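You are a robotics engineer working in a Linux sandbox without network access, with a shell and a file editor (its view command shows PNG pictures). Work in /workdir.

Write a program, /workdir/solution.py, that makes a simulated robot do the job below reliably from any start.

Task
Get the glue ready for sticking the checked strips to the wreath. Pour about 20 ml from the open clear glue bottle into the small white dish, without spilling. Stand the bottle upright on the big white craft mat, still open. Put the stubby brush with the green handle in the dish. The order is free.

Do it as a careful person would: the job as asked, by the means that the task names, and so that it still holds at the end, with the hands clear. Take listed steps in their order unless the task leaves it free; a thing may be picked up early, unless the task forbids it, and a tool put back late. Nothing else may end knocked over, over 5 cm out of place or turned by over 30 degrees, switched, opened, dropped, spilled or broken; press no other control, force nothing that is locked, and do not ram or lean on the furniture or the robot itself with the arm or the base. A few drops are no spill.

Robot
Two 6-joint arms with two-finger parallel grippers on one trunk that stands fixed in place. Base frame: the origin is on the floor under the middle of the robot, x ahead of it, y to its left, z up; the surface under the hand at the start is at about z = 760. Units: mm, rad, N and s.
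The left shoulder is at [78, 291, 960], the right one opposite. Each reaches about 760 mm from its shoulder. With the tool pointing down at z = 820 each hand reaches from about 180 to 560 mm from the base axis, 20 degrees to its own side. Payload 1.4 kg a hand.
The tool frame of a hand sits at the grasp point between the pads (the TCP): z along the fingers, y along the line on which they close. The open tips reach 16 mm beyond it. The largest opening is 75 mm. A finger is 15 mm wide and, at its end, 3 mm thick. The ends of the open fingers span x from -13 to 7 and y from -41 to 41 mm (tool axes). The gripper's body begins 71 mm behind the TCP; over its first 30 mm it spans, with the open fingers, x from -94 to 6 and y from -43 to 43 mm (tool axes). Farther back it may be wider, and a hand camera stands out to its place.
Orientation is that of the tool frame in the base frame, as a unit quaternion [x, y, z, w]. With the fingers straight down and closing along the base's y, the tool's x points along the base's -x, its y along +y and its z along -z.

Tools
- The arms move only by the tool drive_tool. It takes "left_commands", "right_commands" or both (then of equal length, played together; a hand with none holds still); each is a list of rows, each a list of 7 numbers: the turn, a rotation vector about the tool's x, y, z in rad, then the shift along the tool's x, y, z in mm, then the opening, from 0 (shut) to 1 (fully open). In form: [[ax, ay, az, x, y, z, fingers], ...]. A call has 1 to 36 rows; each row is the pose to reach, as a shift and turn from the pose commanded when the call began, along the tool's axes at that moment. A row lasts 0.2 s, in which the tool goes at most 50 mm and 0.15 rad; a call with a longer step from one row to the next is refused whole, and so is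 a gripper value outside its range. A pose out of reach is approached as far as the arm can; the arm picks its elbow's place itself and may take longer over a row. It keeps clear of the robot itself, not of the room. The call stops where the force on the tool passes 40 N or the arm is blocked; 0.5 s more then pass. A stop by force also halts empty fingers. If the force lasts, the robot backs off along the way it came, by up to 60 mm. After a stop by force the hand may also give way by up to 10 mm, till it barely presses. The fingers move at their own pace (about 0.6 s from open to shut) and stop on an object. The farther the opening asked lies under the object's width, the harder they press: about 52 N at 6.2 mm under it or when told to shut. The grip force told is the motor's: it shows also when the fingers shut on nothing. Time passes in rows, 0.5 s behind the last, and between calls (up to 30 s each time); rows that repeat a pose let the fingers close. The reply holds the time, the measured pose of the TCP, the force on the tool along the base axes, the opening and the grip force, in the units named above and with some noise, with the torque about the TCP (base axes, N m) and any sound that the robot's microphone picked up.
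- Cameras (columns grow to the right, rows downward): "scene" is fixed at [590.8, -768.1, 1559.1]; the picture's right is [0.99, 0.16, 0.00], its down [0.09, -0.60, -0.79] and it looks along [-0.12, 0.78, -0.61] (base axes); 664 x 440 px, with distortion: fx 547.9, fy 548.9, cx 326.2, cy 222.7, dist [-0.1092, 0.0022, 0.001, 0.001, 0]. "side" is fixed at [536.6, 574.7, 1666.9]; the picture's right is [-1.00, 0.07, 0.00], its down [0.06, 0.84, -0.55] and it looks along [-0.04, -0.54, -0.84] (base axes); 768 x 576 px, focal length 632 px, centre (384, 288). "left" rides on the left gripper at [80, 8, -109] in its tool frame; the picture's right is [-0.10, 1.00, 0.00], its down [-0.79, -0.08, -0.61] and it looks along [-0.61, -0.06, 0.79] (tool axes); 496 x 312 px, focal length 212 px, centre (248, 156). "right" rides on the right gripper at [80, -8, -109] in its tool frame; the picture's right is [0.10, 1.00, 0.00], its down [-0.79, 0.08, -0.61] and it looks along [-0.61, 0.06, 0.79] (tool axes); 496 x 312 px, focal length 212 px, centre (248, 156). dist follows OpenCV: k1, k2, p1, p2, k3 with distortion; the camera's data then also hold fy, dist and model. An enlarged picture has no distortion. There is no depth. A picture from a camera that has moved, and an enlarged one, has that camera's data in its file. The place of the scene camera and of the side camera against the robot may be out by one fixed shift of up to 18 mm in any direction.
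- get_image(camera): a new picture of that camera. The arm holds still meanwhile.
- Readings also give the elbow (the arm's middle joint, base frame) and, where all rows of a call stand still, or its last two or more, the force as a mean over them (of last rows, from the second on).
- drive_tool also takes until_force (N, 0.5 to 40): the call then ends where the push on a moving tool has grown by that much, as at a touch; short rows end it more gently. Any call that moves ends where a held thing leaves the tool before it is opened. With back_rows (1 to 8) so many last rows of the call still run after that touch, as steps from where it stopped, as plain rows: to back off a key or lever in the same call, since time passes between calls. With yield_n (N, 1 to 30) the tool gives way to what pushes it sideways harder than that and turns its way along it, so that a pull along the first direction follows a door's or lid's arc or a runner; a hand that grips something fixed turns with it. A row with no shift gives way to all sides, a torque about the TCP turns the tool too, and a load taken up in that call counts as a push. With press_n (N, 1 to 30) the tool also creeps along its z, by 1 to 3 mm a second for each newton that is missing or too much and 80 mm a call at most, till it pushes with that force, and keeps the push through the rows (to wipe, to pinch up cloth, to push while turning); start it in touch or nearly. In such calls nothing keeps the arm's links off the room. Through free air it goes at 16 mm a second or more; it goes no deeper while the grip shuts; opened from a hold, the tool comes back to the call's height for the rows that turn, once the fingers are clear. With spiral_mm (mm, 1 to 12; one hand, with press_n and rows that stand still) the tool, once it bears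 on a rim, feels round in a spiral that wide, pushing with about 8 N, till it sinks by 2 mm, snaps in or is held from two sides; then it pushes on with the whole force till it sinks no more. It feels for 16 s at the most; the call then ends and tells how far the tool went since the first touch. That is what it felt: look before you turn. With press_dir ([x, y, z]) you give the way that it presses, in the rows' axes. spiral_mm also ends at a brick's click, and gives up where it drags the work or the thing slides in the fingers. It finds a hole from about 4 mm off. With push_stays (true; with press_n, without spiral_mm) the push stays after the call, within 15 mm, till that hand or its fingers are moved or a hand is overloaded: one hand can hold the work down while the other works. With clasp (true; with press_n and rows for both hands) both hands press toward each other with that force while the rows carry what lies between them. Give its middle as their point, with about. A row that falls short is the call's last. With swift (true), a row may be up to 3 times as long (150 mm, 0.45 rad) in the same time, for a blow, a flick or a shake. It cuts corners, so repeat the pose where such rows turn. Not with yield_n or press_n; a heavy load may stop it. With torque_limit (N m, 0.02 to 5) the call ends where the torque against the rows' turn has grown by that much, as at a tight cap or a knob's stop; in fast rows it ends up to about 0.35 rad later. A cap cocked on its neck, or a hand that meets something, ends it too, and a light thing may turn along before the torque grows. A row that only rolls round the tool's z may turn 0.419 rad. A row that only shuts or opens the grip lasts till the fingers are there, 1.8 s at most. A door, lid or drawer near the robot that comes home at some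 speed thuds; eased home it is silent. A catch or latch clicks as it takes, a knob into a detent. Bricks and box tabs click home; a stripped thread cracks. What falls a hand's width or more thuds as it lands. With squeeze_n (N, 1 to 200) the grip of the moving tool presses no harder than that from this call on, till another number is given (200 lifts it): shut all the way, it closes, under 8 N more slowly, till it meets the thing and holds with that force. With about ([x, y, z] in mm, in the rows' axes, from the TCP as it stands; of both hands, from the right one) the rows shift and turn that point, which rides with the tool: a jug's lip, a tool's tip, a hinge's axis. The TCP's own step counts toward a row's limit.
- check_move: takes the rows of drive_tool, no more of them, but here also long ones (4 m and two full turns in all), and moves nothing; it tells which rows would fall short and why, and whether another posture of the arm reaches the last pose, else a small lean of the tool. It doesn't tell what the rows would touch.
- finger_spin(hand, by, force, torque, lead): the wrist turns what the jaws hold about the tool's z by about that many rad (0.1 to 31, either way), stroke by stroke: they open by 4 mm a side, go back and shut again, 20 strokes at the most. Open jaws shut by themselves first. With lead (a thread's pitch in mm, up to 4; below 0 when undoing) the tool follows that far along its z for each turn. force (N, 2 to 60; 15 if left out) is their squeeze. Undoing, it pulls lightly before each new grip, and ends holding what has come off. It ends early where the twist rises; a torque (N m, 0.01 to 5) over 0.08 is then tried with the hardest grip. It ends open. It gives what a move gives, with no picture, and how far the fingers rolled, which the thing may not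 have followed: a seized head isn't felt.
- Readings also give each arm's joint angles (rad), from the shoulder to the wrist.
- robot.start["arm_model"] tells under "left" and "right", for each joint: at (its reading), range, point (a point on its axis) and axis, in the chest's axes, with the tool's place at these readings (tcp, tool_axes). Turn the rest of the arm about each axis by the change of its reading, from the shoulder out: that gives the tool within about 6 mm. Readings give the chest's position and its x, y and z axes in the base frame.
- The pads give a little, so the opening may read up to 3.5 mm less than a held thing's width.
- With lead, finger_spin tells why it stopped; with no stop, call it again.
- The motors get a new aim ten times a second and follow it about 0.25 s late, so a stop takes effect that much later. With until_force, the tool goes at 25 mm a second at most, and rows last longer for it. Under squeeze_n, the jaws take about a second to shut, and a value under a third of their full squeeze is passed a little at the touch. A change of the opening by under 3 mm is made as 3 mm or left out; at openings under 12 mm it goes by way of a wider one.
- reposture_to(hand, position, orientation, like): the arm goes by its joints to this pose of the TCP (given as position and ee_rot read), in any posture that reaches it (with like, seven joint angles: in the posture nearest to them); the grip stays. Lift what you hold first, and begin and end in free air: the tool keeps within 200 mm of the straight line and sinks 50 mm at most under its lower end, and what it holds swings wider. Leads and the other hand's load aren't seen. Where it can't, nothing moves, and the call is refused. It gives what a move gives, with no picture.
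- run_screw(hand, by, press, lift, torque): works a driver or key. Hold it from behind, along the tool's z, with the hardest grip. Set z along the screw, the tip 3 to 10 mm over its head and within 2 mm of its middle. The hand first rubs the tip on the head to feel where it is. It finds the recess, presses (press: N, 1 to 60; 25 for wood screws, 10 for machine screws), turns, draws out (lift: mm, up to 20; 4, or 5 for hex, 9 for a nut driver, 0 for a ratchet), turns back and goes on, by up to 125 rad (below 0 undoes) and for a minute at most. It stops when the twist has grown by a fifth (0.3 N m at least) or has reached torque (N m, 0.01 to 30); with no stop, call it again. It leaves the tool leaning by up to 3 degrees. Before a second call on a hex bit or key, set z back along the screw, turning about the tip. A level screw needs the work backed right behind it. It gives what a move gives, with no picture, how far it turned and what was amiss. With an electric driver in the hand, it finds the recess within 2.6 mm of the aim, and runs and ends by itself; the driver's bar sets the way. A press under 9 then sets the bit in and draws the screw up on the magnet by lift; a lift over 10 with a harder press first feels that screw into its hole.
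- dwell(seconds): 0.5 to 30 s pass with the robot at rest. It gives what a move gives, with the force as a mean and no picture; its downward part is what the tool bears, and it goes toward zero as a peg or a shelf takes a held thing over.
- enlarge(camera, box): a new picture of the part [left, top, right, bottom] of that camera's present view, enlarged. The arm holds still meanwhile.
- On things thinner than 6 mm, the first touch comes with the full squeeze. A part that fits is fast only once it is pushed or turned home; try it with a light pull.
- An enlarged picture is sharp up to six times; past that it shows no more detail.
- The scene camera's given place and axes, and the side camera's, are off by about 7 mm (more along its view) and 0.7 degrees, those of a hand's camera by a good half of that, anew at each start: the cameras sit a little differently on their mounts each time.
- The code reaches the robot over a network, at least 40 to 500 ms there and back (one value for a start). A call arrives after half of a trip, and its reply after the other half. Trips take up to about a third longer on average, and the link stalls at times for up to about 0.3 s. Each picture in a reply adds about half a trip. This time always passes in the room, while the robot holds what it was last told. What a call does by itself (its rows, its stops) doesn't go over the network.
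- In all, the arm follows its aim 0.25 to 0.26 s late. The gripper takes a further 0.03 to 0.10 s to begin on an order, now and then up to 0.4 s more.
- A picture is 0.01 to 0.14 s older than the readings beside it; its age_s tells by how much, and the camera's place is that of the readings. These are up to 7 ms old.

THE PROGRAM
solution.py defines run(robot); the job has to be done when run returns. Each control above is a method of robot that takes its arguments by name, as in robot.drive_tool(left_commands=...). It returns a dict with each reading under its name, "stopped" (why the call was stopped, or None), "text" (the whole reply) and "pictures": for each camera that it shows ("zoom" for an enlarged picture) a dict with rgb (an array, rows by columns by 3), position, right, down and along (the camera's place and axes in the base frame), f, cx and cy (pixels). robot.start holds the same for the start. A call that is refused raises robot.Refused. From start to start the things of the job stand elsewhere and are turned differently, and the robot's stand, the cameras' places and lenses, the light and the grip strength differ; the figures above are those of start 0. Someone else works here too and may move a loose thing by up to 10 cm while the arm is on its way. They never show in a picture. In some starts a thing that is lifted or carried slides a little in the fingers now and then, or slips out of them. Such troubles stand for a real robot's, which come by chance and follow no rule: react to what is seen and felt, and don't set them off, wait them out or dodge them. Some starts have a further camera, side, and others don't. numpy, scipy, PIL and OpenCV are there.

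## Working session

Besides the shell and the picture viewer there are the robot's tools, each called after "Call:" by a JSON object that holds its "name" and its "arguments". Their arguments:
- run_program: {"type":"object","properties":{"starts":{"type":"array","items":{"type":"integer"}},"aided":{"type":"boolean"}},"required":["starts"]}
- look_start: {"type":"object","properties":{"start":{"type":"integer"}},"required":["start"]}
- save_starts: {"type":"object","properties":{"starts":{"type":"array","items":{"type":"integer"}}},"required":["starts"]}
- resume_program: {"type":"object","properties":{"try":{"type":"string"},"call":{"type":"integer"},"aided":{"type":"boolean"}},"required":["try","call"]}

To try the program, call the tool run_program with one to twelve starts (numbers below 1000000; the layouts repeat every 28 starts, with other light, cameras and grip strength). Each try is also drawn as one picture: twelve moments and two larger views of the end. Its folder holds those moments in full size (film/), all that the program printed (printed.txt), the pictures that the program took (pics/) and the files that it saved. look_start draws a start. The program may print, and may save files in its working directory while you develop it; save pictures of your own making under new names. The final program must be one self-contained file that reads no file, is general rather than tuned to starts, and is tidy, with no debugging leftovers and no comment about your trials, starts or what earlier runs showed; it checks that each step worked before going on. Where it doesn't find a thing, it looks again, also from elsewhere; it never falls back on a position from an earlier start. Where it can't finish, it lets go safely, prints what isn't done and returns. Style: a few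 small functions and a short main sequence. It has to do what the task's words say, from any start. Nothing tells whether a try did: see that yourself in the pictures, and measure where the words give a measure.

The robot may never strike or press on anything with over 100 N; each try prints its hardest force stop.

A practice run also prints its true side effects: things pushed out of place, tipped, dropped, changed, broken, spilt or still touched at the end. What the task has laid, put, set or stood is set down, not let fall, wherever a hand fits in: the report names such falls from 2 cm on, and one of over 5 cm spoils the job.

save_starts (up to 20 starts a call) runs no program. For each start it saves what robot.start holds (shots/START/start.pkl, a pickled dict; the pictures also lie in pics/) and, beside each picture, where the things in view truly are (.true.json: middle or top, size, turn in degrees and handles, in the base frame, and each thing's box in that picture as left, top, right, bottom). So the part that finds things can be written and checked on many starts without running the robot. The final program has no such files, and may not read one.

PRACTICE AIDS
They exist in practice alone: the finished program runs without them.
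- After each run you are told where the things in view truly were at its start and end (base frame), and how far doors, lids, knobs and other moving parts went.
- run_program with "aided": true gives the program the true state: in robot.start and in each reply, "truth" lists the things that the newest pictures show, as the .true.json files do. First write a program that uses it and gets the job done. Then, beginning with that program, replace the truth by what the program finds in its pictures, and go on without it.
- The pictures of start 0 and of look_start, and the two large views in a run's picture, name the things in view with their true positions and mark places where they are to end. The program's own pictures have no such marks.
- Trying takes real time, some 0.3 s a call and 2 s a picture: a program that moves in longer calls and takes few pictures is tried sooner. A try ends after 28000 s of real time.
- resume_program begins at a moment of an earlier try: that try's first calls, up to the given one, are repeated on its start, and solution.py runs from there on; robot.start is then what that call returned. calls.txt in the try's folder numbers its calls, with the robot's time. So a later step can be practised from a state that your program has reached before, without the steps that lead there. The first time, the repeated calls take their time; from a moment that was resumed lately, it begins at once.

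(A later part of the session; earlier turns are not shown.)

```bash
cd /workdir && cat src/d_steps.py
```

```text
# ---------------------------------------------------------------- the bottle

HEADINGS = np.arange(0, 360, 7.5)
POURING_HOLDS = [(at(66 * Z) @ turn(Y, 90 + pitch) @ turn(Z, 180), abs(pitch - 48) / 6) for pitch in (42, 46, 50, 54, 58)]
MOVING_HOLDS = [(at(height * Z) @ turn(Y, 90 + pitch), 2)
                for pitch, height in ((20, 78), (26, 76), (33, 72), (42, 68), (72, 70), (90, 70), (108, 70))]
POURS = mesh(HEADINGS, [-40, -20, 0, 20, 40], [0, 10])
POUR_COSTS = np.abs(POURS[:, 1]) / 12 + POURS[:, 2] / 2
ENTRY_TILT, REST_TILT, FIRST_TILT, STEEPEST = 40, 66, 76, 106
ML_PER_DEGREE = 4.3


def standing_ways(hold):
    """For each heading the tool hovering, before, on and lifting a standing bottle."""
    before = hold @ at(-65 * Z)
    camera_below = hold[2, 0] < -.5
    hovering = at(70 * Z) @ hold @ at(-130 * Z) @ turn(Y, 14) if camera_below else at(75 * Z) @ before
    return turn(Z, HEADINGS)[:, None] @ np.array([hovering, before, hold, at(60 * Z) @ hold])


def pouring(pours, tilts):
    """The bottle in the dish's frame, mouth over the dish, for each pour (heading, skew, shortfall) and tilt."""
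    heading, skew, shortfall = pours.T[..., None]
    tilts = np.asarray(tilts, float)
    sin, cos = np.sin(np.radians(tilts)), np.cos(np.radians(tilts))
    height = np.maximum(68 + 37 * np.maximum(cos, 0), np.interp(tilts, [40, 60], [68, 34]) + BOTTLE_RADIUS * sin + BOTTLE_HEIGHT * cos)
    mouth = (np.interp(tilts, [40, 66, 76], [0, 8, 4]) - shortfall)[..., None] * X + height[:, None] * Z
    return turn(Z, heading) @ at(mouth) @ turn(Y, tilts) @ turn(Z, -skew) @ at(-BOTTLE_HEIGHT * Z)


def pouring_ways(hold):
    return pouring(POURS, [ENTRY_TILT, 60, 80, 98]) @ hold


def free_spots(bench, on_mat):
    """Bare places on the chart to stand the bottle, on the mat or else near the dish, and the mm to spare at each."""
    spots = (GROUND[::7, ::7] if on_mat else GROUND[::14, ::14]).reshape(-1, 3)
    room = np.minimum(look_up(bench.obstacles['clutter'][0], spots) + 8, look_up(bench.obstacles['caps'][0], spots))
    inside = (MAT_SIZE / 2 - np.abs(carry(inv(bench.things['mat']), spots)[:, :2])).min(1)
    from_dish = norm(spots - origin(bench.things['dish']), axis=1)
    room = np.min([room, from_dish - 45, inside if on_mat else np.minimum(np.abs(inside), 350 - from_dish)], 0)
    return at(spots[room > 42]), (room[room > 42] - 38) * .7


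def standing_ease(bench, arm, hold, spots):
    """The ease for each spot and heading."""
    return bench.ease(arm, at(bench.offset) @ spots[:, None, None] @ standing_ways(hold), hand_balls(WIDE_OPEN)).min(2)


def best_spots(bench, arm, hold, spots, room):
    return liking(np.minimum(standing_ease(bench, arm, hold, spots).max(1), room))


def plan_bottle(bench, pour):
    """Chooses arm and hold; with them a spot to move the bottle to first, if the job can't be done from where it is."""
    bottle, mat = bench.things['bottle'][None], free_spots(bench, True)
    options = [(arm, hold, cost) for arm in bench.arms for hold, cost in POURING_HOLDS + MOVING_HOLDS]
    costs = np.array([cost for _, _, cost in options])
    taking = np.array([best_spots(bench, arm, hold, bottle, 99)[0] for arm, hold, _ in options])
    finishing = np.full(len(options), -99.)
    for k, (arm, hold, _) in enumerate(options):
        camera_above = hold[2, 0] > .5
        if camera_above or not pour:
            finishing[k] = best_spots(bench, arm, hold, *mat).max(initial=-99)
        if camera_above and pour:
            ease = bench.ease(arm, bench.place('dish') @ pouring_ways(hold), loaded_hand('bottle', hold)).min(1)
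            finishing[k] = min(finishing[k], (liking(ease) - POUR_COSTS).max() + 5)
    direct = np.minimum(taking, finishing) - costs
    if direct.max() < 8:
        spots, room = free_spots(bench, False)
        standing = np.array([best_spots(bench, arm, hold, spots, room) for arm, hold, _ in options])
        onward = (np.minimum(standing, finishing[:, None]) - costs[:, None]).max(0)
        moving = np.minimum(np.minimum(standing, onward), taking[:, None]) + (standing + onward) / 10 - 3
        if moving.max(initial=-99) > direct.max() + 4:
            k, spot = np.unravel_index(moving.argmax(), moving.shape)
            return *options[k][:2], spots[[spot]]
    return *options[direct.argmax()][:2], None


def fit_hold(arm, picture, reach):
    """The likeness, swing and hold that fit best for a bottle that has slid (x, y, z) or swung about the pads."""
    steps = mesh(*[np.arange(-half, half + 1, step) for half, step in zip(reach, (1.5, 1.5, 3, 3))])
    for width, step in (1.6, .55), (1.1, .2), (1, 0):
        holds = at(origin(arm.hold) + steps[:, :3]) @ turn(Y, steps[:, 3]) @ at(-origin(arm.hold)) @ arm.hold
        fits = likeness(picture, edges(picture, width), held_bottle_outline, arm.pose @ inv(holds))
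        best = (fits - (steps / reach) ** 2 @ [.06, .015, .045, .015]).argmax()
        steps = steps[best] + step * mesh(*[np.arange(-3, 4)] * 4)
    return fits[best], steps[0, 3], holds[best]


def check_hold(arm, picture):
    """Corrects the hold on the bottle by the picture, and gives the degrees by which the bottle has swung."""
    near, far = fit_hold(arm, picture, (4.5, 3, 6, 15)), fit_hold(arm, picture, (12, 7.5, 21, 9))
    fit, swing, hold = far if far[0] > near[0] + .06 else near
    if fit < .6:
        return 0
    arm.hold = hold
    return swing


def still_firm(hold, first):
    """Whether the bottle has slid and swung so little since the first hold that it need not be taken anew."""
    return norm(origin(hold) - origin(first)) < 16 and np.degrees(angle_between(hold, first)) < 18


def take_bottle(bench, arm, hold):
    ways = standing_ways(hold)
    _, before, grasp, _ = ways[bench.hover(arm, 'bottle', ways, hand_balls(WIDE_OPEN))]
    for height in 40, 0:
        arm.glide(at(height * Z) @ bench.place('bottle') @ before)
        bench.sight(arm, 'bottle', 24)
    arm.glide(bench.place('bottle') @ before)
    arm.settle(bench.place('bottle') @ grasp, 4)
    arm.grip('bottle', hold)
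    check_hold(arm, arm.look())
    arm.glide(at(65 * Z) @ arm.here(), 8)


def set_bottle_down(bench, arm, spots, room):
    """Stands the bottle on the easiest of the spots, and sees it upright there before leaving."""
    ease, room = liking(standing_ease(bench, arm, arm.hold, spots)), liking(room)[:, None]
    if ease.max(initial=-99) < -12:
        raise Trouble('no place for the bottle is within reach')
    spot, heading = np.unravel_index((np.minimum(ease, room) + (ease + room) / 4).argmax(), ease.shape)
    bench.things['bottle'] = spots[spot]
    bench.travel(arm, bench.place('bottle') @ standing_ways(arm.hold)[heading, 3])
    check_hold(arm, arm.look())
    hovering, before, grasp, _ = bench.place('bottle') @ standing_ways(arm.hold)[heading]
    arm.glide(at(30 * Z) @ grasp, 8)
    arm.touch_down(70)
    landing = at(origin(arm.pose) - origin(grasp))
    arm.open()
    bench.offset = bench.offset + origin(landing)
    arm.glide(landing @ before, 8)
    arm.glide(landing @ hovering)
    bench.sight(arm, 'bottle', 24)


def fetch_bottle(bench, pour):
    """Finds the bottle, moves it within reach if need be, and takes it; gives the arm that holds it."""
    for _ in range(3):
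        bench.survey('bottle', 'dish', 'mat')
        arm, hold, spot = plan_bottle(bench, pour)
        take_bottle(bench, arm, hold)
        if spot is None:
            return arm
        set_bottle_down(bench, arm, spot, np.zeros(1))
    raise Trouble('the bottle could not be brought within reach')


def tip_bottle(bench, arm, pour, tilts):
    return (bench.place('dish') @ pouring(pour[None], tilts) @ arm.hold)[0]


def measure_glue(bench, picture, dish):
    """The ml in the dish: by how much of its floor is white at first, and then by the level."""
    whiteness, volume = gauge(picture, dish)
    if not np.isfinite(whiteness + volume):
        raise Trouble("the dish's floor is out of sight")
    if bench.dry_floor is None:
        bench.dry_floor = whiteness
    wet = np.clip((whiteness - bench.dry_floor - .04) / .35, 0, 1)
    return max(volume, 4 * wet) if wet > .3 or bench.poured > 4 else 4 * wet


def further_tilt(gain, lacking):
    """Degrees to add for the next dip. A dip gives about a 36th of the square of the ml that lie above the lip."""
    wanted = min(lacking, 1 + lacking / 2.5, 3.5)
    step = (gain + min(6 * (np.sqrt(wanted) - np.sqrt(gain)), .75 * lacking)) / ML_PER_DEGREE
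    return step if gain > .3 else max(step, .9)


def pour_glue(bench):
    """Tips the bottle over the dish in short dips, and measures the glue in the dish after each."""
    arm = fetch_bottle(bench, True)
    first, pour = arm.hold, POURS[bench.hover(arm, 'dish', pouring_ways(arm.hold), arm.body(), POUR_COSTS)]
    check_hold(arm, arm.look())
    arm.glide(tip_bottle(bench, arm, pour, [ENTRY_TILT])[0])
    arm.follow(tip_bottle(bench, arm, pour, np.linspace(ENTRY_TILT, REST_TILT, 99)), 18)
    picture, dish = bench.sight(arm, 'dish', 24)
    bench.poured = measure_glue(bench, picture, dish)
    rest, tilt = REST_TILT - check_hold(arm, picture), FIRST_TILT + bench.poured / ML_PER_DEGREE
    while bench.poured < PORTION - 1.3 and tilt < STEEPEST and still_firm(arm.hold, first):
        dip = np.r_[np.linspace(rest, tilt, 9)[1:], [tilt] * 15, np.linspace(tilt, rest - 4, 9)[1:], rest]
        if not arm.play(tip_bottle(bench, arm, pour, dip)):
            raise Trouble('the pour was held up')
        arm.read(bench.robot.dwell(seconds=2))
        picture, dish = bench.sight(arm, 'dish', 24)
        gain, swing = max(measure_glue(bench, picture, dish) - bench.poured, 0), check_hold(arm, picture)
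        bench.poured += gain
        rest, tilt = rest - swing, tilt - min(swing, 4) + further_tilt(gain, max(PORTION - bench.poured, 0))
    arm.follow(tip_bottle(bench, arm, pour, np.linspace(rest, ENTRY_TILT, 99)), 18)
    if bench.poured < PORTION - 2.5:
        raise Trouble(f'only {bench.poured:.0f} ml came out')


def bottle_is_on_mat(bench):
    bench.survey('bottle', 'dish', 'mat')
    foot = origin(inv(bench.things['mat']) @ bench.things['bottle'])
    return (MAT_SIZE / 2 - np.abs(foot[:2])).min() > BOTTLE_RADIUS + 4


def stand_bottle(bench):
    """Stands the bottle on the mat, and checks from outside that all of its foot is on it."""
    arm = next((arm for arm in bench.arms if arm.held == 'bottle'), None)
    if arm or not bottle_is_on_mat(bench):
        set_bottle_down(bench, arm or fetch_bottle(bench, False), *free_spots(bench, True))
        if not bottle_is_on_mat(bench):
            raise Trouble('the bottle is not on the mat')


# ---------------------------------------------------------------- the brush

BRUSH_OPENING = 50.
PINCHES = mesh([-20, 0, 20], [-14, -7, 0, 7, 14], [55, 70, 85, 100, 115], [0, 180])
BRUSH_HOLDS = (at([-4.5, 0, 8]) @ turn(Z, PINCHES[:, 0]) @ turn(X, PINCHES[:, 1]) @ turn(Y, 90 + PINCHES[:, 2])
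               @ turn(Z, PINCHES[:, 3]) @ at([2, 0, -10]))
CAMERA_HEIGHTS = carry(BRUSH_HOLDS, np.array([[80, 0, -109]]))[:, 0, 2]
BRUSH_COSTS = np.abs(PINCHES[:, :3] - [0, 0, 85]) @ [.3, .7, .08] + np.maximum(110 - CAMERA_HEIGHTS, 0) / 6
BRUSH_WAYS = lifted(BRUSH_HOLDS, 135, 45, 0)
DRAWS = mesh([-10, 4, 18, 32, 46], HEADINGS[::3], [10, 25, 38, 50], [0, 90, 270])
PRESSING = at(np.outer(DRAWS[:, 0], X) + 14 * Z) @ turn(Z, DRAWS[:, 1]) @ at(5 * X)
DRAW_SHIFTS = -80 * PRESSING[:, :3, 0]
DRAW_WAYS = (np.stack([PRESSING @ at([-40, 0, 125]), PRESSING @ at([-10, 0, 45]), PRESSING, at(DRAW_SHIFTS) @ PRESSING], 1)
             @ (turn(Y, 180 - DRAWS[:, 2]) @ turn(Z, DRAWS[:, 3]) @ at(-16 * Z))[:, None])
DRAW_COSTS = np.abs(DRAWS - [4, 0, 0, 0]) @ [.15, 0, .1, 0]
BRUSH_IN_DISH = turn(Z, HEADINGS) @ at([17, 0, 6]) @ turn(Y, 34) @ at(-52 * X)
OVER_DISH = (turn(Z, HEADINGS[::2])[:, None] @ turn(Y, [-15, 0, 20, 40]) @ at([-15, 0, 160]) @ turn(Y, 180)).reshape(-1, 1, 4, 4)


def aligned(hold):
    """The hold once the shutting fingers have turned the brush square to them."""
    return turn(Z, np.degrees(np.arctan(hold[0, 1] / hold[1, 1]))) @ hold


def brush_room(bench, brushes):
    """The mm to spare for the fingers round the handle, for charted places of the brush."""
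    beside = np.min([look_up(bench.obstacles[name][0], origin(brushes)) for name in ('dish', 'bottle')], 0)
    return np.minimum(beside - 44, (from_crossbar(origin(brushes @ at(17 * X)) + bench.offset + 60 * Z) - 42) / 2)


def draw_brush_clear(bench):
    """Presses on the brush with shut fingertips and draws it to where there is room to take it."""
    ends, body = bench.things['brush'] @ at(DRAW_SHIFTS), hand_balls(0)
    reach = np.min([norm(origin(ends) - shoulder, axis=1) for shoulder in SHOULDERS.values()], 0)
    room = np.min([brush_room(bench, ends), look_up(bench.obstacles['caps'][0], origin(ends)) - 30, (600 - reach) / 2], 0)
    costs = DRAW_COSTS - np.minimum(room, 35)
    arm = max(bench.arms, key=lambda arm: (bench.rate(arm, 'brush', DRAW_WAYS, body)[1] - costs).max())
    arm.opening = 0
    way = DRAW_WAYS[bench.hover(arm, 'brush', DRAW_WAYS, body, costs)]
    arm.glide(bench.place('brush') @ way[1])
    bench.sight(arm, 'brush', 24)
    _, _, pressing, drawn = bench.place('brush') @ way
    arm.settle(at(25 * Z) @ pressing, 3)
    arm.touch_down(60)
    arm.press(paced(between(arm.here(), at(origin(drawn) - origin(pressing)) @ arm.here()), 5))
    arm.rise(90)


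def plan_brush(bench, arm):
    """How good this arm's best hold on the brush is, and what each hold costs by the time it is in the dish."""
    laying = [bench.ease(arm, bench.place('dish') @ lifted(BRUSH_IN_DISH @ aligned(hold), 70, 0), hand_balls(40)).min(1).max()
              for hold in BRUSH_HOLDS]
    costs = BRUSH_COSTS + np.maximum(8 - np.array(laying), 0)
    return (bench.rate(arm, 'brush', BRUSH_WAYS, hand_balls(BRUSH_OPENING))[1] - costs).max(), arm, costs


def reach_brush(bench):
    """Brings an open hand over the brush, after drawing it clear of whatever is too near; gives arm and hold."""
    for least_ease in 3, -3, -9, -14:
        bench.survey('brush', 'dish', 'bottle')
        if brush_room(bench, bench.things['brush']) > 10:
            _, arm, costs = max((plan_brush(bench, arm) for arm in bench.arms), key=lambda plan: plan[0])
            arm.opening = BRUSH_OPENING
            hold = BRUSH_HOLDS[bench.hover(arm, 'brush', BRUSH_WAYS, arm.body(), costs)]
            tools = bench.place('brush') @ lifted(hold, 45, 0)
            ease, view = bench.ease(arm, tools, arm.body()).min(), bench.view(arm, 'brush', tools).min()
            if ease > least_ease and view > .6 and brush_room(bench, bench.things['brush']) > 0:
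                return arm, hold
            bench.park(arm)
        draw_brush_clear(bench)
    raise Trouble('there is no room to take the brush')


def take_brush(bench):
    """Feels for the table on both sides of the brush's handle, and lifts it; gives the arm that holds it."""
    arm, hold = reach_brush(bench)
    arm.glide(at(45 * Z) @ bench.place('brush') @ hold)
    bench.sight(arm, 'brush', 24)
    arm.settle(at(28 * Z) @ bench.place('brush') @ hold, 2.5)
    arm.touch_down(65)
    height = (origin(arm.pose) - origin(bench.place('brush') @ hold))[2]
    bench.offset[2] += height + 2 - BRUSH_OPENING / 2 * abs(hold[2, 1])
    bench.sight(arm, 'brush', 16)
    arm.settle(at((origin(arm.pose) - origin(bench.place('brush') @ hold)) * Z) @ bench.place('brush') @ hold, 4)
    arm.grip('brush', aligned(hold))
    arm.settle(at(60 * Z) @ arm.here(), 20, 8)
    return arm


def lay_brush(bench, arm):
    """Lays the brush in the dish, bristles in the glue and handle on the rim."""
    ways = lifted(BRUSH_IN_DISH @ arm.hold, 70, 0)
    _, lying = ways[bench.hover(arm, 'dish', ways, hand_balls(40))]
    bench.sight(arm, 'dish', 24, at(50 * Z) @ bench.place('dish') @ lying)
    arm.settle(at(44 * Z) @ bench.place('dish') @ lying, 4)
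    arm.glide(at(14 * Z) @ bench.place('dish') @ lying, 6)
    arm.settle(at(5 * Z) @ bench.place('dish') @ lying, 8, 4)
    arm.open(BRUSH_OPENING)
    arm.glide(at(45 * Z) @ arm.here(), 6)
    arm.rise(160)


def brush_is_in_dish(bench, arm):
    """Whether the handle shows within the dish's rim, seen from above."""
    way = OVER_DISH[bench.rate(arm, 'dish', OVER_DISH, arm.body())[1].argmax(), 0]
    picture, dish = bench.sight(arm, 'dish', 40, bench.place('dish') @ way)
    rim = origin(dish @ at(DISH_HEIGHT * Z))
    teal = GROUND[brush_colours(picture, rim[2] - TABLE)[0]]
    return (norm((teal - rim)[:, :2], axis=1) < DISH_RADIUS - 4).sum() * CELL ** 2 > 120


def put_brush(bench):
    """Puts the brush in the dish, unless it has got there in an earlier attempt."""
    if not (bench.brush_arm and brush_is_in_dish(bench, bench.brush_arm)):
        bench.brush_arm = None
        arm = bench.brush_arm = take_brush(bench)
        lay_brush(bench, arm)
        if not brush_is_in_dish(bench, arm):
            raise Trouble('the brush is not in the dish')
```

```bash
cd /workdir && cat src/e_main.py; cat mk.sh dev.py res.py ed.py q1.py
```

```text
# ---------------------------------------------------------------- the job

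def put_back(bench, arm):
    """Brings a tipped bottle back up, and sets what the arm holds down where it was taken from."""
    if arm.held == 'bottle':
        axis = (arm.pose @ inv(arm.hold))[:3, 2]
        upright = turn(np.cross(axis, Z), max(np.degrees(np.arccos(min(axis[2], 1))) - ENTRY_TILT, 0))
        arm.play(paced(between(arm.here(), at(origin(arm.pose) + 40 * Z) @ upright @ at(-origin(arm.pose)) @ arm.here()), 20))
    arm.rise(130)
    bench.travel(arm, at(65 * Z) @ arm.taken_at @ arm.hold)
    if arm.held == 'bottle':
        check_hold(arm, arm.look())
    arm.glide(at(28 * Z) @ arm.taken_at @ arm.hold, 8)
    arm.touch_down(60)


def clear_hands(bench):
    """Leaves both hands empty, open and parked."""
    for arm in bench.arms:
        if arm.held:
            put_back(bench, arm)
        if not arm.opening:
            arm.open(BRUSH_OPENING if arm.width < GRIP_WIDTHS['bottle'][0] else WIDE_OPEN)
        bench.park(arm)
        arm.opening = WIDE_OPEN


def attempt(bench, step):
    """Tries a step till it works, eight times at most, clearing the hands after each mishap."""
    for _ in range(8):
        try:
            step(bench)
            return True
        except (Trouble, bench.robot.Refused) as trouble:
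            print(f'{step.__name__}: {trouble}')
            if step is not clear_hands:
                attempt(bench, clear_hands)
    return False


def run(robot):
    bench = Bench(robot)
    for step in pour_glue, stand_bottle, put_brush, clear_hands:
        if not attempt(bench, step):
            print('Not done:', step.__name__.replace('_', ' '))
    print(f'The dish holds about {bench.poured:.1f} ml of glue.')
#!/bin/bash
cd /workdir; cat src/[a-e]_*.py > sol.py; cat sol.py dev.py > solution.py


# ---- development logging
import time as _time, traceback as _tb, builtins as _bi, re as _re
np.set_printoptions(precision=1, suppress=True, linewidth=200)
_log = []
def _l(*a, end='\n'): _log.append(' '.join(map(str, a)) + end)
def print(*a): _bi.print(*a); _l(*a)
class _Spy:
    def __init__(s, robot): s._r = robot; s.start = robot.start; s.n = 0; s.Refused = robot.Refused; s.t = 0; s.last = {}
    def __getattr__(s, name):
        def call(**kw):
            if s.n > 330: raise RuntimeError('too long')
            r = getattr(s._r, name)(**kw); s.n += 1; s.t = r.get('time', s.t)
            if name == 'drive_tool':
                side = [k for k in kw if k.endswith('_commands')][0][:-9]
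                extra = [l for l in r['text'].split('\n') if l and not l.startswith(('left_', 'right_', 'chest', 'time', 'right joints', 'left joints'))]
                extra = [_re.sub(r'stopped in row (\d+) .*changed by as much.*', r'STOP\1', e).replace('hand out of reach, approached as far as the arm can', 'LIMIT') for e in extra]
                _l(f"{s.n} t{s.t:.0f} {side[0]} {len(kw[side+'_commands'])}r", np.array(r[side+'_position']).round().astype(int), 'F', np.array(r[side+'_ft_force']).round().astype(int), 'w', r[side+'_gripper_width'], *[f'{k[:5]}={v}' for k, v in kw.items() if 'commands' not in k and k != 'press_dir'], *[e[:200] for e in extra], end='')
            else:
                tr = {t['name']: t for t in r.get('truth', [])}
                now = {n: f"{n.split()[-1]}{np.array(tr[n]['centre']).astype(int)}/{tr[n]['yaw']:.0f}/{tr[n]['tilt']}" for n in ('tacky glue bottle', 'glue dish', 'stubby brush', 'glue bottle cap', 'craft mat') if n in tr}
                _l(f"{s.n} {name} {kw.get('camera')}", *[v for n, v in now.items() if s.last.get(n) != v or name == 'enlarge' and 'cap' not in n]); s.last.update(now)
            return r
        return call
_play = Arm.play
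def _p(s, poses, **kw):
    try: return _play(s, poses, **kw)
    finally: _l(' err', (origin(s.pose) - origin(poses[-1])).round().astype(int), f"{np.degrees(Rotation.from_matrix(s.pose[:3,:3].T@poses[-1][:3,:3]).magnitude()):.1f}d")
Arm.play = _p
def _d(f): return 'None' if f is None else f"{origin(f)} lean{np.degrees(f[:2,2])} yaw{np.degrees(np.arctan2(f[1,0],f[0,0])):.0f}"
def _wrap(name, show):
    fn = globals()[name]
    def w(*a, **k):
        out = fn(*a, **k); _l('>', name, show(out, *a)); return out
    w.__name__ = name; globals()[name] = w
_wrap('locate', lambda o, p, ol, g, *a: f"{ol.__name__[:-8]} {o[1]:.2f} {_d(o[0])}")
_wrap('find_brush', lambda o, *a: f"{o[1]:.2f} {_d(o[0])}")
_wrap('find_mat', lambda o, *a: f"{o[1]:.2f} {_d(o[0])}")
_wrap('gauge', lambda o, *a: f'{o[0]:.2f} {o[1]:.1f}')
_wrap('measure_glue', lambda o, *a: f'{o:.1f} ml')
_wrap('check_hold', lambda o, arm, *a: f'{o:.1f} grip at {origin(arm.hold)} pitch {np.degrees(np.arctan2(-arm.hold[2,2], arm.hold[0,2])):.1f}')
_wrap('draw_brush_clear', lambda o, *a: '')
_wrap('brush_is_in_dish', lambda o, *a: f'{o}')
_wrap('bottle_is_on_mat', lambda o, b: f"{o} inside {(MAT_SIZE / 2 - np.abs(origin(inv(b.things['mat']) @ b.things['bottle'])[:2])).min():.0f}")
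_wrap('plan_bottle', lambda o, *a: f"{o[0].side} pitch {np.degrees(np.arcsin(-o[1][2,2])):.0f} camup {o[1][2,0]>0} {None if o[2] is None else origin(o[2])}")
FINDERS.update(brush=(find_brush, FINDERS['brush'][1]), mat=(find_mat, FINDERS['mat'][1]))
_tip = tip_bottle
def tip_bottle(b, a, pour, tilts):
    if 1 < len(tilts) < 40: _l('> tip', pour, f'{max(tilts):.1f} x{sum(np.array(tilts)==max(tilts))}')
    return _tip(b, a, pour, tilts)
_sight = Bench.sight
def _s(s, arm, name, reach, near=None):
    o = _sight(s, arm, name, reach, near); _l('> offset', s.offset, f'view {s.view(arm, name, arm.pose[None])[0]:.2f}'); return o
Bench.sight = _s
_hover = Bench.hover
def _h(s, arm, name, ways, body, cost=0):
    k = _hover(s, arm, name, ways, body, cost); _l('> hover', name, arm.side, k, (PINCHES if len(ways) == len(PINCHES) else DRAWS)[k] if name == 'brush' else '', 'ease', s.ease(arm, s.place(name) @ ways[k], body)); return k
Bench.hover = _h
_run = run
def run(robot):
    spy = _Spy(robot)
    def zoom(name, r, half):
        for camn in ('side', 'scene'):
            c = spy.start['pictures'].get(camn); T = {t['name']: t for t in r.get('truth', [])}
            if c is None or name not in T: continue
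            u, v = project(c, np.array(T[name]['centre'])); H, W = c['rgb'].shape[:2]; h = half * H / 440; w = h * W / H
            u = np.clip(u, w, W - w); v = np.clip(v, h, H - h); _l('zoom', name)
            spy.enlarge(camera=camn, box=[int(u - w), int(v - h), int(u + w), int(v + h)])
    try:
        zoom('tacky glue bottle', robot.start, 37)
        _run(spy)
        if 'truth' in robot.start:
            r = spy.get_image(camera='scene'); zoom('tacky glue bottle', r, 37); zoom('glue dish', r, 37)
    except Exception: _l(_tb.format_exc()); print(_tb.format_exc()[-160:])
    open('log.txt', 'w').write(_re.sub(r' +', ' ', ''.join(_log)).replace('[ ', '[').replace(' ]', ']').replace(' lean[0. 0.]', ''))

_run0 = _run
def _run(spy):
    pics = {}
    for c in 'scene', 'left', 'right':
        r = spy.get_image(camera=c); pics.update(r['pictures'])
    spy.start = {**spy.dwell(seconds=.5), 'pictures': pics}
    bench = Bench(spy)
    for step in STEPS:
        if not attempt(bench, step): print('Not done:', step.__name__)
STEPS = put_brush, clear_hands
def sub(f,a,b):
    f='/workdir/src/'+f;s=open(f).read();assert s.count(a)==1,(s.count(a),a);open(f,'w').write(s.replace(a,b))
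def redo(f,start,end,new):
    f='/workdir/src/'+f;s=open(f).read();i=s.index(start);j=s.index(end,i+1) if end else len(s);open(f,'w').write(s[:i]+new+s[j:])
from dv import *
import re
def held(run):
    L=open(f'runs/{run}/log.txt').read().split('\n');out=[];on=False;t=None;side=None
    for l in L:
        if re.search(r'squee\w*=(5|12)\b',l): on=True;out.append([])
        elif on and (re.search(r' w (49|50|74|75|0|1)\.',l) or l.startswith('put_b') and 'left the' in l): on=False
        m=re.match(r'(\d+) get_image (left|right)',l)
        b=re.search(r'brush\[[^]]*\]/(-?\d+)/(\d+)',l)
        if b: t=int(b[2])
        if on and m: out[-1].append((int(m[1]),t))
    return [o for o in out if o]
def teal(pic):
    _,g,w=cv2.split(shades(pic));g=g-np.median(g);w=w-np.median(w)
    return np.minimum(g,-w/1.5)
if __name__=='__main__':
    ims=[]
    import os
    for run in sorted(r for r in os.listdir('runs') if r[:3] in('024','026','028')):
        for o in held(run):
            if len(o)<2: continue
            for c,t in o[-2:]:
                pic=rp(run,c);m=(teal(pic)>.1).astype(np.uint8);H,W=m.shape
                im=pic['rgb'][...,::-1].copy();im[(cv2.dilate(m,None)-m)>0]=(0,0,255)
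                u=int(pic['cx']);v=int(pic['cy']);im=im[max(v-130,0):,u-40:u+40][:200].copy();cv2.putText(im,f'{run[2]}/{run[9:]} {t}',(1,195),0,.4,(0,255,255),1);ims.append(im)
    while len(ims)%18: ims.append(ims[0]*0)
    cv2.imwrite('v/a.png',np.vstack([np.hstack(ims[i:i+18]) for i in range(0,len(ims),18)]))
```

```bash
cd /workdir && cat src/b_vision.py; cat dv.py; ls runs | tail -30
```

```text
# ---------------------------------------------------------------- pictures

CELL = 2.
GROUND = mesh(np.arange(-100, 1100, CELL), np.arange(-1000, 1000, CELL), [TABLE]).reshape(600, 1000, 3)


def blur(image, sigma):
    return cv2.GaussianBlur(image, (0, 0), sigma)


def project(picture, points):
    """Column and row of points in a picture."""
    rays = points - picture['position']
    depth = np.maximum(rays @ picture['along'], 1)
    x, y = rays @ picture['right'] / depth, rays @ picture['down'] / depth
    k1, k2 = picture.get('dist', (0, 0))[:2]
    square = np.minimum(x * x + y * y, 2)
    bulge = 1 + k1 * square + k2 * square ** 2
    return np.stack([picture['cx'] - .5 + picture['f'] * x * bulge,
                     picture['cy'] - .5 + picture.get('fy', picture['f']) * y * bulge], -1)


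def sample(image, pixels):
    """The image's values at pixels given as column and row; not a number outside it."""
    count = pixels.size // 2
    block = np.resize(pixels.astype(np.float32), (count // 1024 + 1, 1024, 2))
    values = cv2.remap(image, block, None, cv2.INTER_LINEAR, borderValue=(np.nan,) * 4)
    return values.reshape(-1, *image.shape[2:])[:count].reshape(pixels.shape[:-1] + image.shape[2:])


def shades(picture, sigma=.7):
    """Lightness, greenness and warmth as logarithms, so that light and colour cast only add a constant."""
    red, green, blue = np.moveaxis(np.log(blur(picture['rgb'].astype(np.float32), sigma) + 12), -1, 0)
    return np.dstack([(red + green + blue) / 3, green - (red + blue) / 2, red - blue])


def edges(picture, sigma):
    """Edge directions as doubled angles, faint edges counting nearly as much as strong ones; and purple lines on white."""
    light, green, warm = cv2.split(shades(picture, max(.6, sigma / 2)))
    slopes = [cv2.Sobel(layer, cv2.CV_32F, 1, 0) + 1j * cv2.Sobel(layer, cv2.CV_32F, 0, 1)
              for layer in (light / 8, blur(green, sigma) * 3 / 8)]
    doubled, energy = sum(s * s for s in slopes), sum(np.abs(s) ** 2 for s in slopes)
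    scale = np.sqrt(blur(energy, sigma) * blur(energy, 3 * sigma)) + (.012 / max(1, sigma / 1.2)) ** 2
    gaudy = np.maximum(np.maximum(green - np.median(green), np.abs(warm - np.median(warm)) / 3) - .12, 0)
    purple = blur(np.clip((blur(green - 3 * gaudy, 3 * sigma) - green) * 12, -.5, 1), sigma)
    return np.dstack([blur(doubled.real, sigma) / scale, blur(doubled.imag, sigma) / scale, purple])


def arc(radius, height, span, count, weight=1.):
    """Radius, height, angle from the viewer and weight of points on a level arc, as the outlines give them."""
    return radius, height, np.radians(span) * (2 * np.arange(count) + 1 - count) / count, weight


def dish_outline(away, above):
    return [arc(DISH_RADIUS, DISH_HEIGHT, 180, 36)]


def bottle_outline(away, above, overhead=2.3):
    """What shows of the bottle from so far away and above; from overhead it is rings, with no further ring outside."""
    def brim(angle, weight=1., beyond=0):
        lean, leans = np.arctan2(22 - away * np.cos(angle), above - 90), [-.01, .01, .22, .26, .32, .7, .8]
        return (np.interp(lean, leans, [22, 22.5, 22.5, 19.6, 18.6, 18, 12]) + beyond,
                np.interp(lean, leans, [1.5, 82, 82, 94, 97, 98, 104.5]), angle, weight)

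    def sides(heights):
        radius, upper, lower = (np.interp(heights + step, *BOTTLE_PROFILE) for step in (0, .5, -.5))
        graze = np.arccos(np.clip((radius + (upper - lower) * (above - heights)) / away, -1, 1))
        return [(radius, heights, graze, 1.), (radius, heights, -graze, 1.)]

    steepness = np.median((above - 90) / np.maximum(away, 1))
    if steepness > overhead:
        around = np.arange(28) * np.pi / 14
        return [brim(around, 2), brim(around[::2], -1.3, 1.9), brim(around[1::2], -1.3, 3.1),
                arc(10.2, BOTTLE_HEIGHT, 180, 20, 1.5), arc(9.2, 106, 180, 10)]
    shoulder = [brim(np.radians(np.linspace(100, 260, 17)))] if steepness > .33 else sides(np.linspace(86, 113, 8))
    return [*shoulder, *sides(np.linspace(8, 80, 7)), arc(22.6, PURPLE_BAND, 80, 14), arc(21.5, 1.5, 70, 6),
            arc(10.2, BOTTLE_HEIGHT, 180, 10)]


def held_bottle_outline(away, above):
    return bottle_outline(away, above, 1.2)


def likeness(picture, field, outline, frames):
    """How well a round thing's outline lies on the picture's edges, for each of its frames."""
    if len(frames) > 4000:
        return np.concatenate([likeness(picture, field, outline, half) for half in np.array_split(frames, 2)])
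    eye = np.einsum('nji,nj->ni', frames[:, :3, :3], picture['position'] - origin(frames))
    away = norm(eye[:, :2], axis=1, keepdims=True)
    parts = [np.broadcast_arrays(*part, away)[:4] for part in outline(away, eye[:, 2:])]
    radius, height, angle, weight = np.concatenate(parts, -1)
    angle = angle + np.arctan2(eye[:, 1:2], eye[:, :1])
    pixels, further = (project(picture, carry(frames, radius[..., None] * bearing(angle + step) + height[..., None] * Z))
                       for step in (0, .002))
    along = weight * np.exp(2j * np.angle((further - pixels) @ [1, 1j]))
    match = (sample(field, pixels) * np.stack([-along.real, -along.imag, 2 * (height == PURPLE_BAND)], -1)).sum(-1)
    return np.nansum(match, 1) / np.maximum(np.isfinite(match).sum(1), .6 * match.shape[1])


def locate(picture, outline, guess, reach, lean=0.):
    """The best frame of a round thing within reach (x, y, z) and lean (degrees) of the guess, and its likeness."""
    middle = at(np.concatenate([np.ravel(part[1]) for part in outline(*np.full((2, 1, 1), 200.))]).mean() * Z)
    scale = picture['f'] / norm(origin(guess @ middle) - picture['position'])
    limits, random = np.r_[reach, lean, lean] + 1e-9, np.random.default_rng(0)

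    def frames(steps):
        frame = at(steps[:, :3])
        frame[:, :3, :3] = Rotation.from_rotvec(np.c_[steps[:, 3:], 0 * steps[:, 0]], degrees=True).as_matrix()
        return guess @ middle @ frame @ inv(middle)

    def scores(steps, field):
        fits = likeness(picture, field, outline, frames(steps.reshape(-1, 5)))
        return fits.reshape(steps.shape[:-1]) - (steps / limits) ** 2 @ [0, 0, .15, .05, .05]

    pitch = 4 if max(reach) > 30 else 2
    axes = [step * np.arange(-(half // step), half // step + 1) for half, step in zip(reach, (pitch, pitch, 4))]
    steps = mesh(*axes, [0.], [0.])
    coarse = scores(steps, edges(picture, max(1, .4 * pitch * scale))).reshape([len(axis) for axis in axes])
    best = steps[np.argsort(-np.where(coarse == ndimage.maximum_filter(coarse, 3), coarse, coarse - .1), None)[:24]]
    for width, count in (1.1, 24), (.7, 8), (.45, 3):
        field = edges(picture, max(1, width * scale))
        for _ in range(6):
            tries = best[:count, None] + random.normal(size=(1000 // count, 5)) * 3 * width * random.random((1000 // count, 1)) ** 2
            tries = np.clip(np.hstack([best[:count, None], tries]), -limits, limits)
            fits = scores(tries, field)
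            best = tries[np.arange(count), fits.argmax(1)][np.argsort(-fits.max(1))]
    return frames(best)[0], fits.max()


def top_view(picture, height):
    """The shades over GROUND at this height above it: zero for bare table, and -2 out of sight."""
    view = sample(shades(picture), project(picture, GROUND + height * Z))
    light, green = view[..., 0], ndimage.uniform_filter(np.nan_to_num(view[..., 1]), 7)
    near = (np.abs(GROUND[..., :2] - [450, 0]) < [250, 450]).all(-1) & np.isfinite(light)
    near = near if near.any() else np.isfinite(light)
    lit = near & (light > np.percentile(light[near], 90) - .6)
    bare = lit & (green < np.percentile(green[lit], 40))
    return cv2.split(np.nan_to_num(view - np.median(view[bare], axis=0), nan=-2))


def look_up(chart, points):
    """The values of a chart over GROUND under the points."""
    cells = np.clip((points[..., :2] - GROUND[0, 0, :2]) / CELL + .5, 0, np.array(chart.shape[:2]) - 1).astype(int)
    return chart[cells[..., 0], cells[..., 1]]


def distance_from(mask):
    return CELL * np.minimum(cv2.distanceTransform((~mask).astype(np.uint8), cv2.DIST_L2, 5), 500)


def find_clutter(picture):
    """Where anything but smooth table or mat is seen, or nothing at all."""
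    light, green, warm = top_view(picture, 2)
    rough = blur(np.abs(light - blur(light, 3)), 3)
    plain = (light > -1) & (np.abs(blur(green, 2)) < .09) & (np.abs(blur(warm, 2)) < .16)
    return ~plain | (rough > .012 + 2 * np.median(rough[plain]))


def find_caps(picture):
    """Where small white things stand on the table."""
    light, green, warm = top_view(picture, 10)
    white = blur(np.where(light > -.7, np.clip(green, -.01, .045), np.float32(.045)), 2.5)
    ring = np.abs(np.hypot(*np.ogrid[-16:17, -16:17]) - 15) < .5
    around = (cv2.dilate(white, ring.astype(np.uint8)) + 2 * cv2.filter2D(white, -1, ring / ring.sum())) / 3
    return (white - around > .02) & (blur(light, 2) > -.5) & (blur(np.abs(warm), 2) < .12)


def find_mat(picture):
    """The mat's frame, with x along its length, and how well a pale oblong of its size fits there."""
    light, green, warm = top_view(picture, 2)
    green = blur(green, 2)
    plain = (light > -.6) & (np.abs(warm) < .25) & (np.abs(green) < .09)
    pale = np.where(plain, np.clip((green - .022) / .012, -1, 1), np.float32(0))[::2, ::2]
    ahead = np.float32((norm(GROUND[..., :2], axis=-1) < 900) & (GROUND[..., 0] > 400))[::2, ::2]
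    size = (MAT_SIZE / 4).astype(int)
    best = 0, None
    for angle in range(0, 180, 2):
        warp = cv2.getRotationMatrix2D((250, 150), angle, 1) + [[0, 0, 0], [0, 0, 100]]
        turned = cv2.warpAffine(pale, warp, (500, 500))
        inner, whole, outer = (cv2.boxFilter(turned, -1, (size + rim).tolist(), normalize=False) for rim in (-16, 0, 16))
        fits = whole + 3 * (2 * whole - inner - outer)
        _, fit, _, cell = cv2.minMaxLoc(fits * cv2.warpAffine(ahead, warp, (500, 500)))
        column, row = (cv2.invertAffineTransform(warp) @ [*cell, 1]).round().astype(int)
        if fit > best[0]:
            best = fit, at(GROUND[2 * row, 2 * column]) @ turn(Z, 90 - angle)
    return best[1], best[0] / size.prod()


def brush_colours(picture, height):
    """Where the teal of the brush's handle is seen, and where the straw of its bristles."""
    _, green, warm = top_view(picture, height)
    return (green > .13) & (warm < -.8 * green) & (warm > -2.4 * green), (warm > .06) & (warm + green > .19) & (warm < 3.5 * green)


def behind_crossbar(eye, points):
    """Whether the crossbar comes between the eye and the points."""
    levels = CROSSBAR_MIDDLE[2] + CROSSBAR_HALF[2] * np.array([-1, 0, 1])
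    passing = [points + (eye - points) * (level - points[..., 2:]) / (eye - points)[..., 2:] for level in levels]
    return from_crossbar(np.array(passing)).min(0) < 8


def find_brush(picture, height=0.):
    """The brush's frame (under its handle, x toward the bristles) and how well its colours fit there."""
    teal, straw = brush_colours(picture, height + 7)
    hidden = .3 * (behind_crossbar(picture['position'], GROUND) & (GROUND[..., 0] > 80))
    chart = blur(np.dstack([np.maximum(teal, hidden), np.maximum(straw, hidden), teal | straw]), 1.2)
    plan = mesh(np.arange(-25, 60, 4), np.arange(-22, 23, 4), [0])
    along, across = plan[:, 0], np.abs(plan[:, 1])
    parts = np.c_[(np.abs(along) < 20) & (across < 15 - .2 * np.abs(along)), (np.abs(along - 39) < 15) & (across < 15),
                  (np.abs(along - 17) > 40) | (across > 20)]
    frames = [at([0, 0, TABLE])[None]]
    for colour, middle in (teal, 0), (straw, 39):
        blobs = ndimage.label(colour)[0]
        for blob in np.flatnonzero(np.abs(np.bincount(blobs.ravel()) * CELL ** 2 - 1300) < 1100):
            frames.append(at(GROUND[blobs == blob].mean(0)) @ turn(Z, np.arange(0, 360, 8)) @ at(-middle * X))
    frames, nudges = np.vstack(frames), mesh(*[np.arange(-3, 4)] * 3)
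    for step in 3, 1.5, .7, 0:
        handle, bristles, outside = (look_up(chart, carry(frames, plan)) * parts / parts.sum(0)).sum(1).T
        fits = .55 * (handle + np.minimum(bristles, 4 * handle)) - outside
        best = frames[fits.argmax()]
        frames = best @ at(step * nudges * (X + Y) + 17 * X) @ turn(Z, 2 * step * nudges[:, 2]) @ at(-17 * X)
    return at(height * Z) @ best, fits.max()


def find_bottle(picture):
    return locate(picture, bottle_outline, at([450, 0, TABLE]), (380, 600, 0))


def find_dish(picture):
    return locate(picture, dish_outline, at([450, 0, TABLE]), (380, 600, 0))


FINDERS = {'bottle': (find_bottle, .5), 'dish': (find_dish, .8), 'mat': (find_mat, .5), 'brush': (find_brush, .5)}


def gauge(picture, dish):
    """How much whiter the dish's floor is than its wall, and the ml it holds if glue covers that floor."""
    way = np.arange(-20, 22, .25)
    depth = np.maximum(way, 0)
    radius = 23 + np.minimum(way, 0) + .52 * depth
    sight = origin(dish) - picture['position']
    spokes = bearing(np.arctan2(sight[1], sight[0]) + np.radians(np.arange(-80, 81, 2)))[:, None]
    points = carry(dish, radius[:, None] * spokes + (4.5 + depth[:, None]) * Z)
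    white = sample(shades(picture), project(picture, points)) @ [1, 0, -3]
    steps = np.nan_to_num(white[:, :-12] - white[:, 12:])
    shore = np.median(way[6 + steps.argmax(1)][np.isfinite(white[:, -1])])
    volumes = np.cumsum(np.pi * radius ** 2 * np.gradient(depth)) / 1000
    return np.nanmean(white[:, way < -2]) - np.nanmedian(white[:, way > 17]), np.interp(shore, way, volumes)


from sol import *
from geo import cam
from truth import truth,start
from sheet import sheet
import glob,time,sys
np.set_printoptions(precision=2,suppress=True,linewidth=170)
def pics(run):
    d=glob.glob(f'/workdir/runs/{run}*')[0]
    calls=[int(l.split()[0]) for l in open(d+'/calls.txt') if 'get_image' in l or 'enlarge' in l]
    return dict(zip(calls,sorted(f for f in glob.glob(d+'/pics/*.png') if '/000_' not in f)))
def rp(run,i): return cam(pics(run)[i])
def sp(s,c='scene'): return cam(f'/workdir/shots/{s}/pics/000_{c}.png')
def rgbtop(c,h=2): return np.nan_to_num(sample(c['rgb'][...,::-1].astype(np.float32),project(c,GROUND+h*Z))).astype(np.uint8)
def px(p): return tuple(((np.array(p[:2])-GROUND[0,0,:2])/2)[::-1].astype(int).tolist())
def tilt(F): return np.degrees(F[:2,2])
def draw(pic,outline,F,k=2,text=''):
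    im=cv2.resize(pic['rgb'][...,::-1].copy(),None,fx=k,fy=k,interpolation=cv2.INTER_CUBIC)
    e=(inv(F)@[*pic['position'],1])[:3];away=np.array([[norm(e[:2])]])
    r,h,a=np.concatenate([np.broadcast_arrays(*p,away)[:3] for p in outline(away,e[2])],-1)
    for u in project(pic,carry(F,(r[...,None]*bearing(a+np.arctan2(e[1],e[0]))+h[...,None]*Z)[0])): cv2.circle(im,tuple(((u+.5)*k-.5).round().astype(int).tolist()),1,(0,0,255),-1)
    cv2.putText(im,text,(4,im.shape[0]-8),0,.5,(0,255,0),1)
    return im
024_start37
024_start39
024_start44
024_start45
024_start48
024_start51
024_start53
025_start48
026_start57
026_start59
026_start60
026_start66
026_start69
026_start70
026_start74
026_start75
026_start77
026_start78
026_start80
026_start82
028_start14
028_start33
028_start34
028_start43
028_start60
028_start69
028_start74
028_start75
028_start78
028_start80
```

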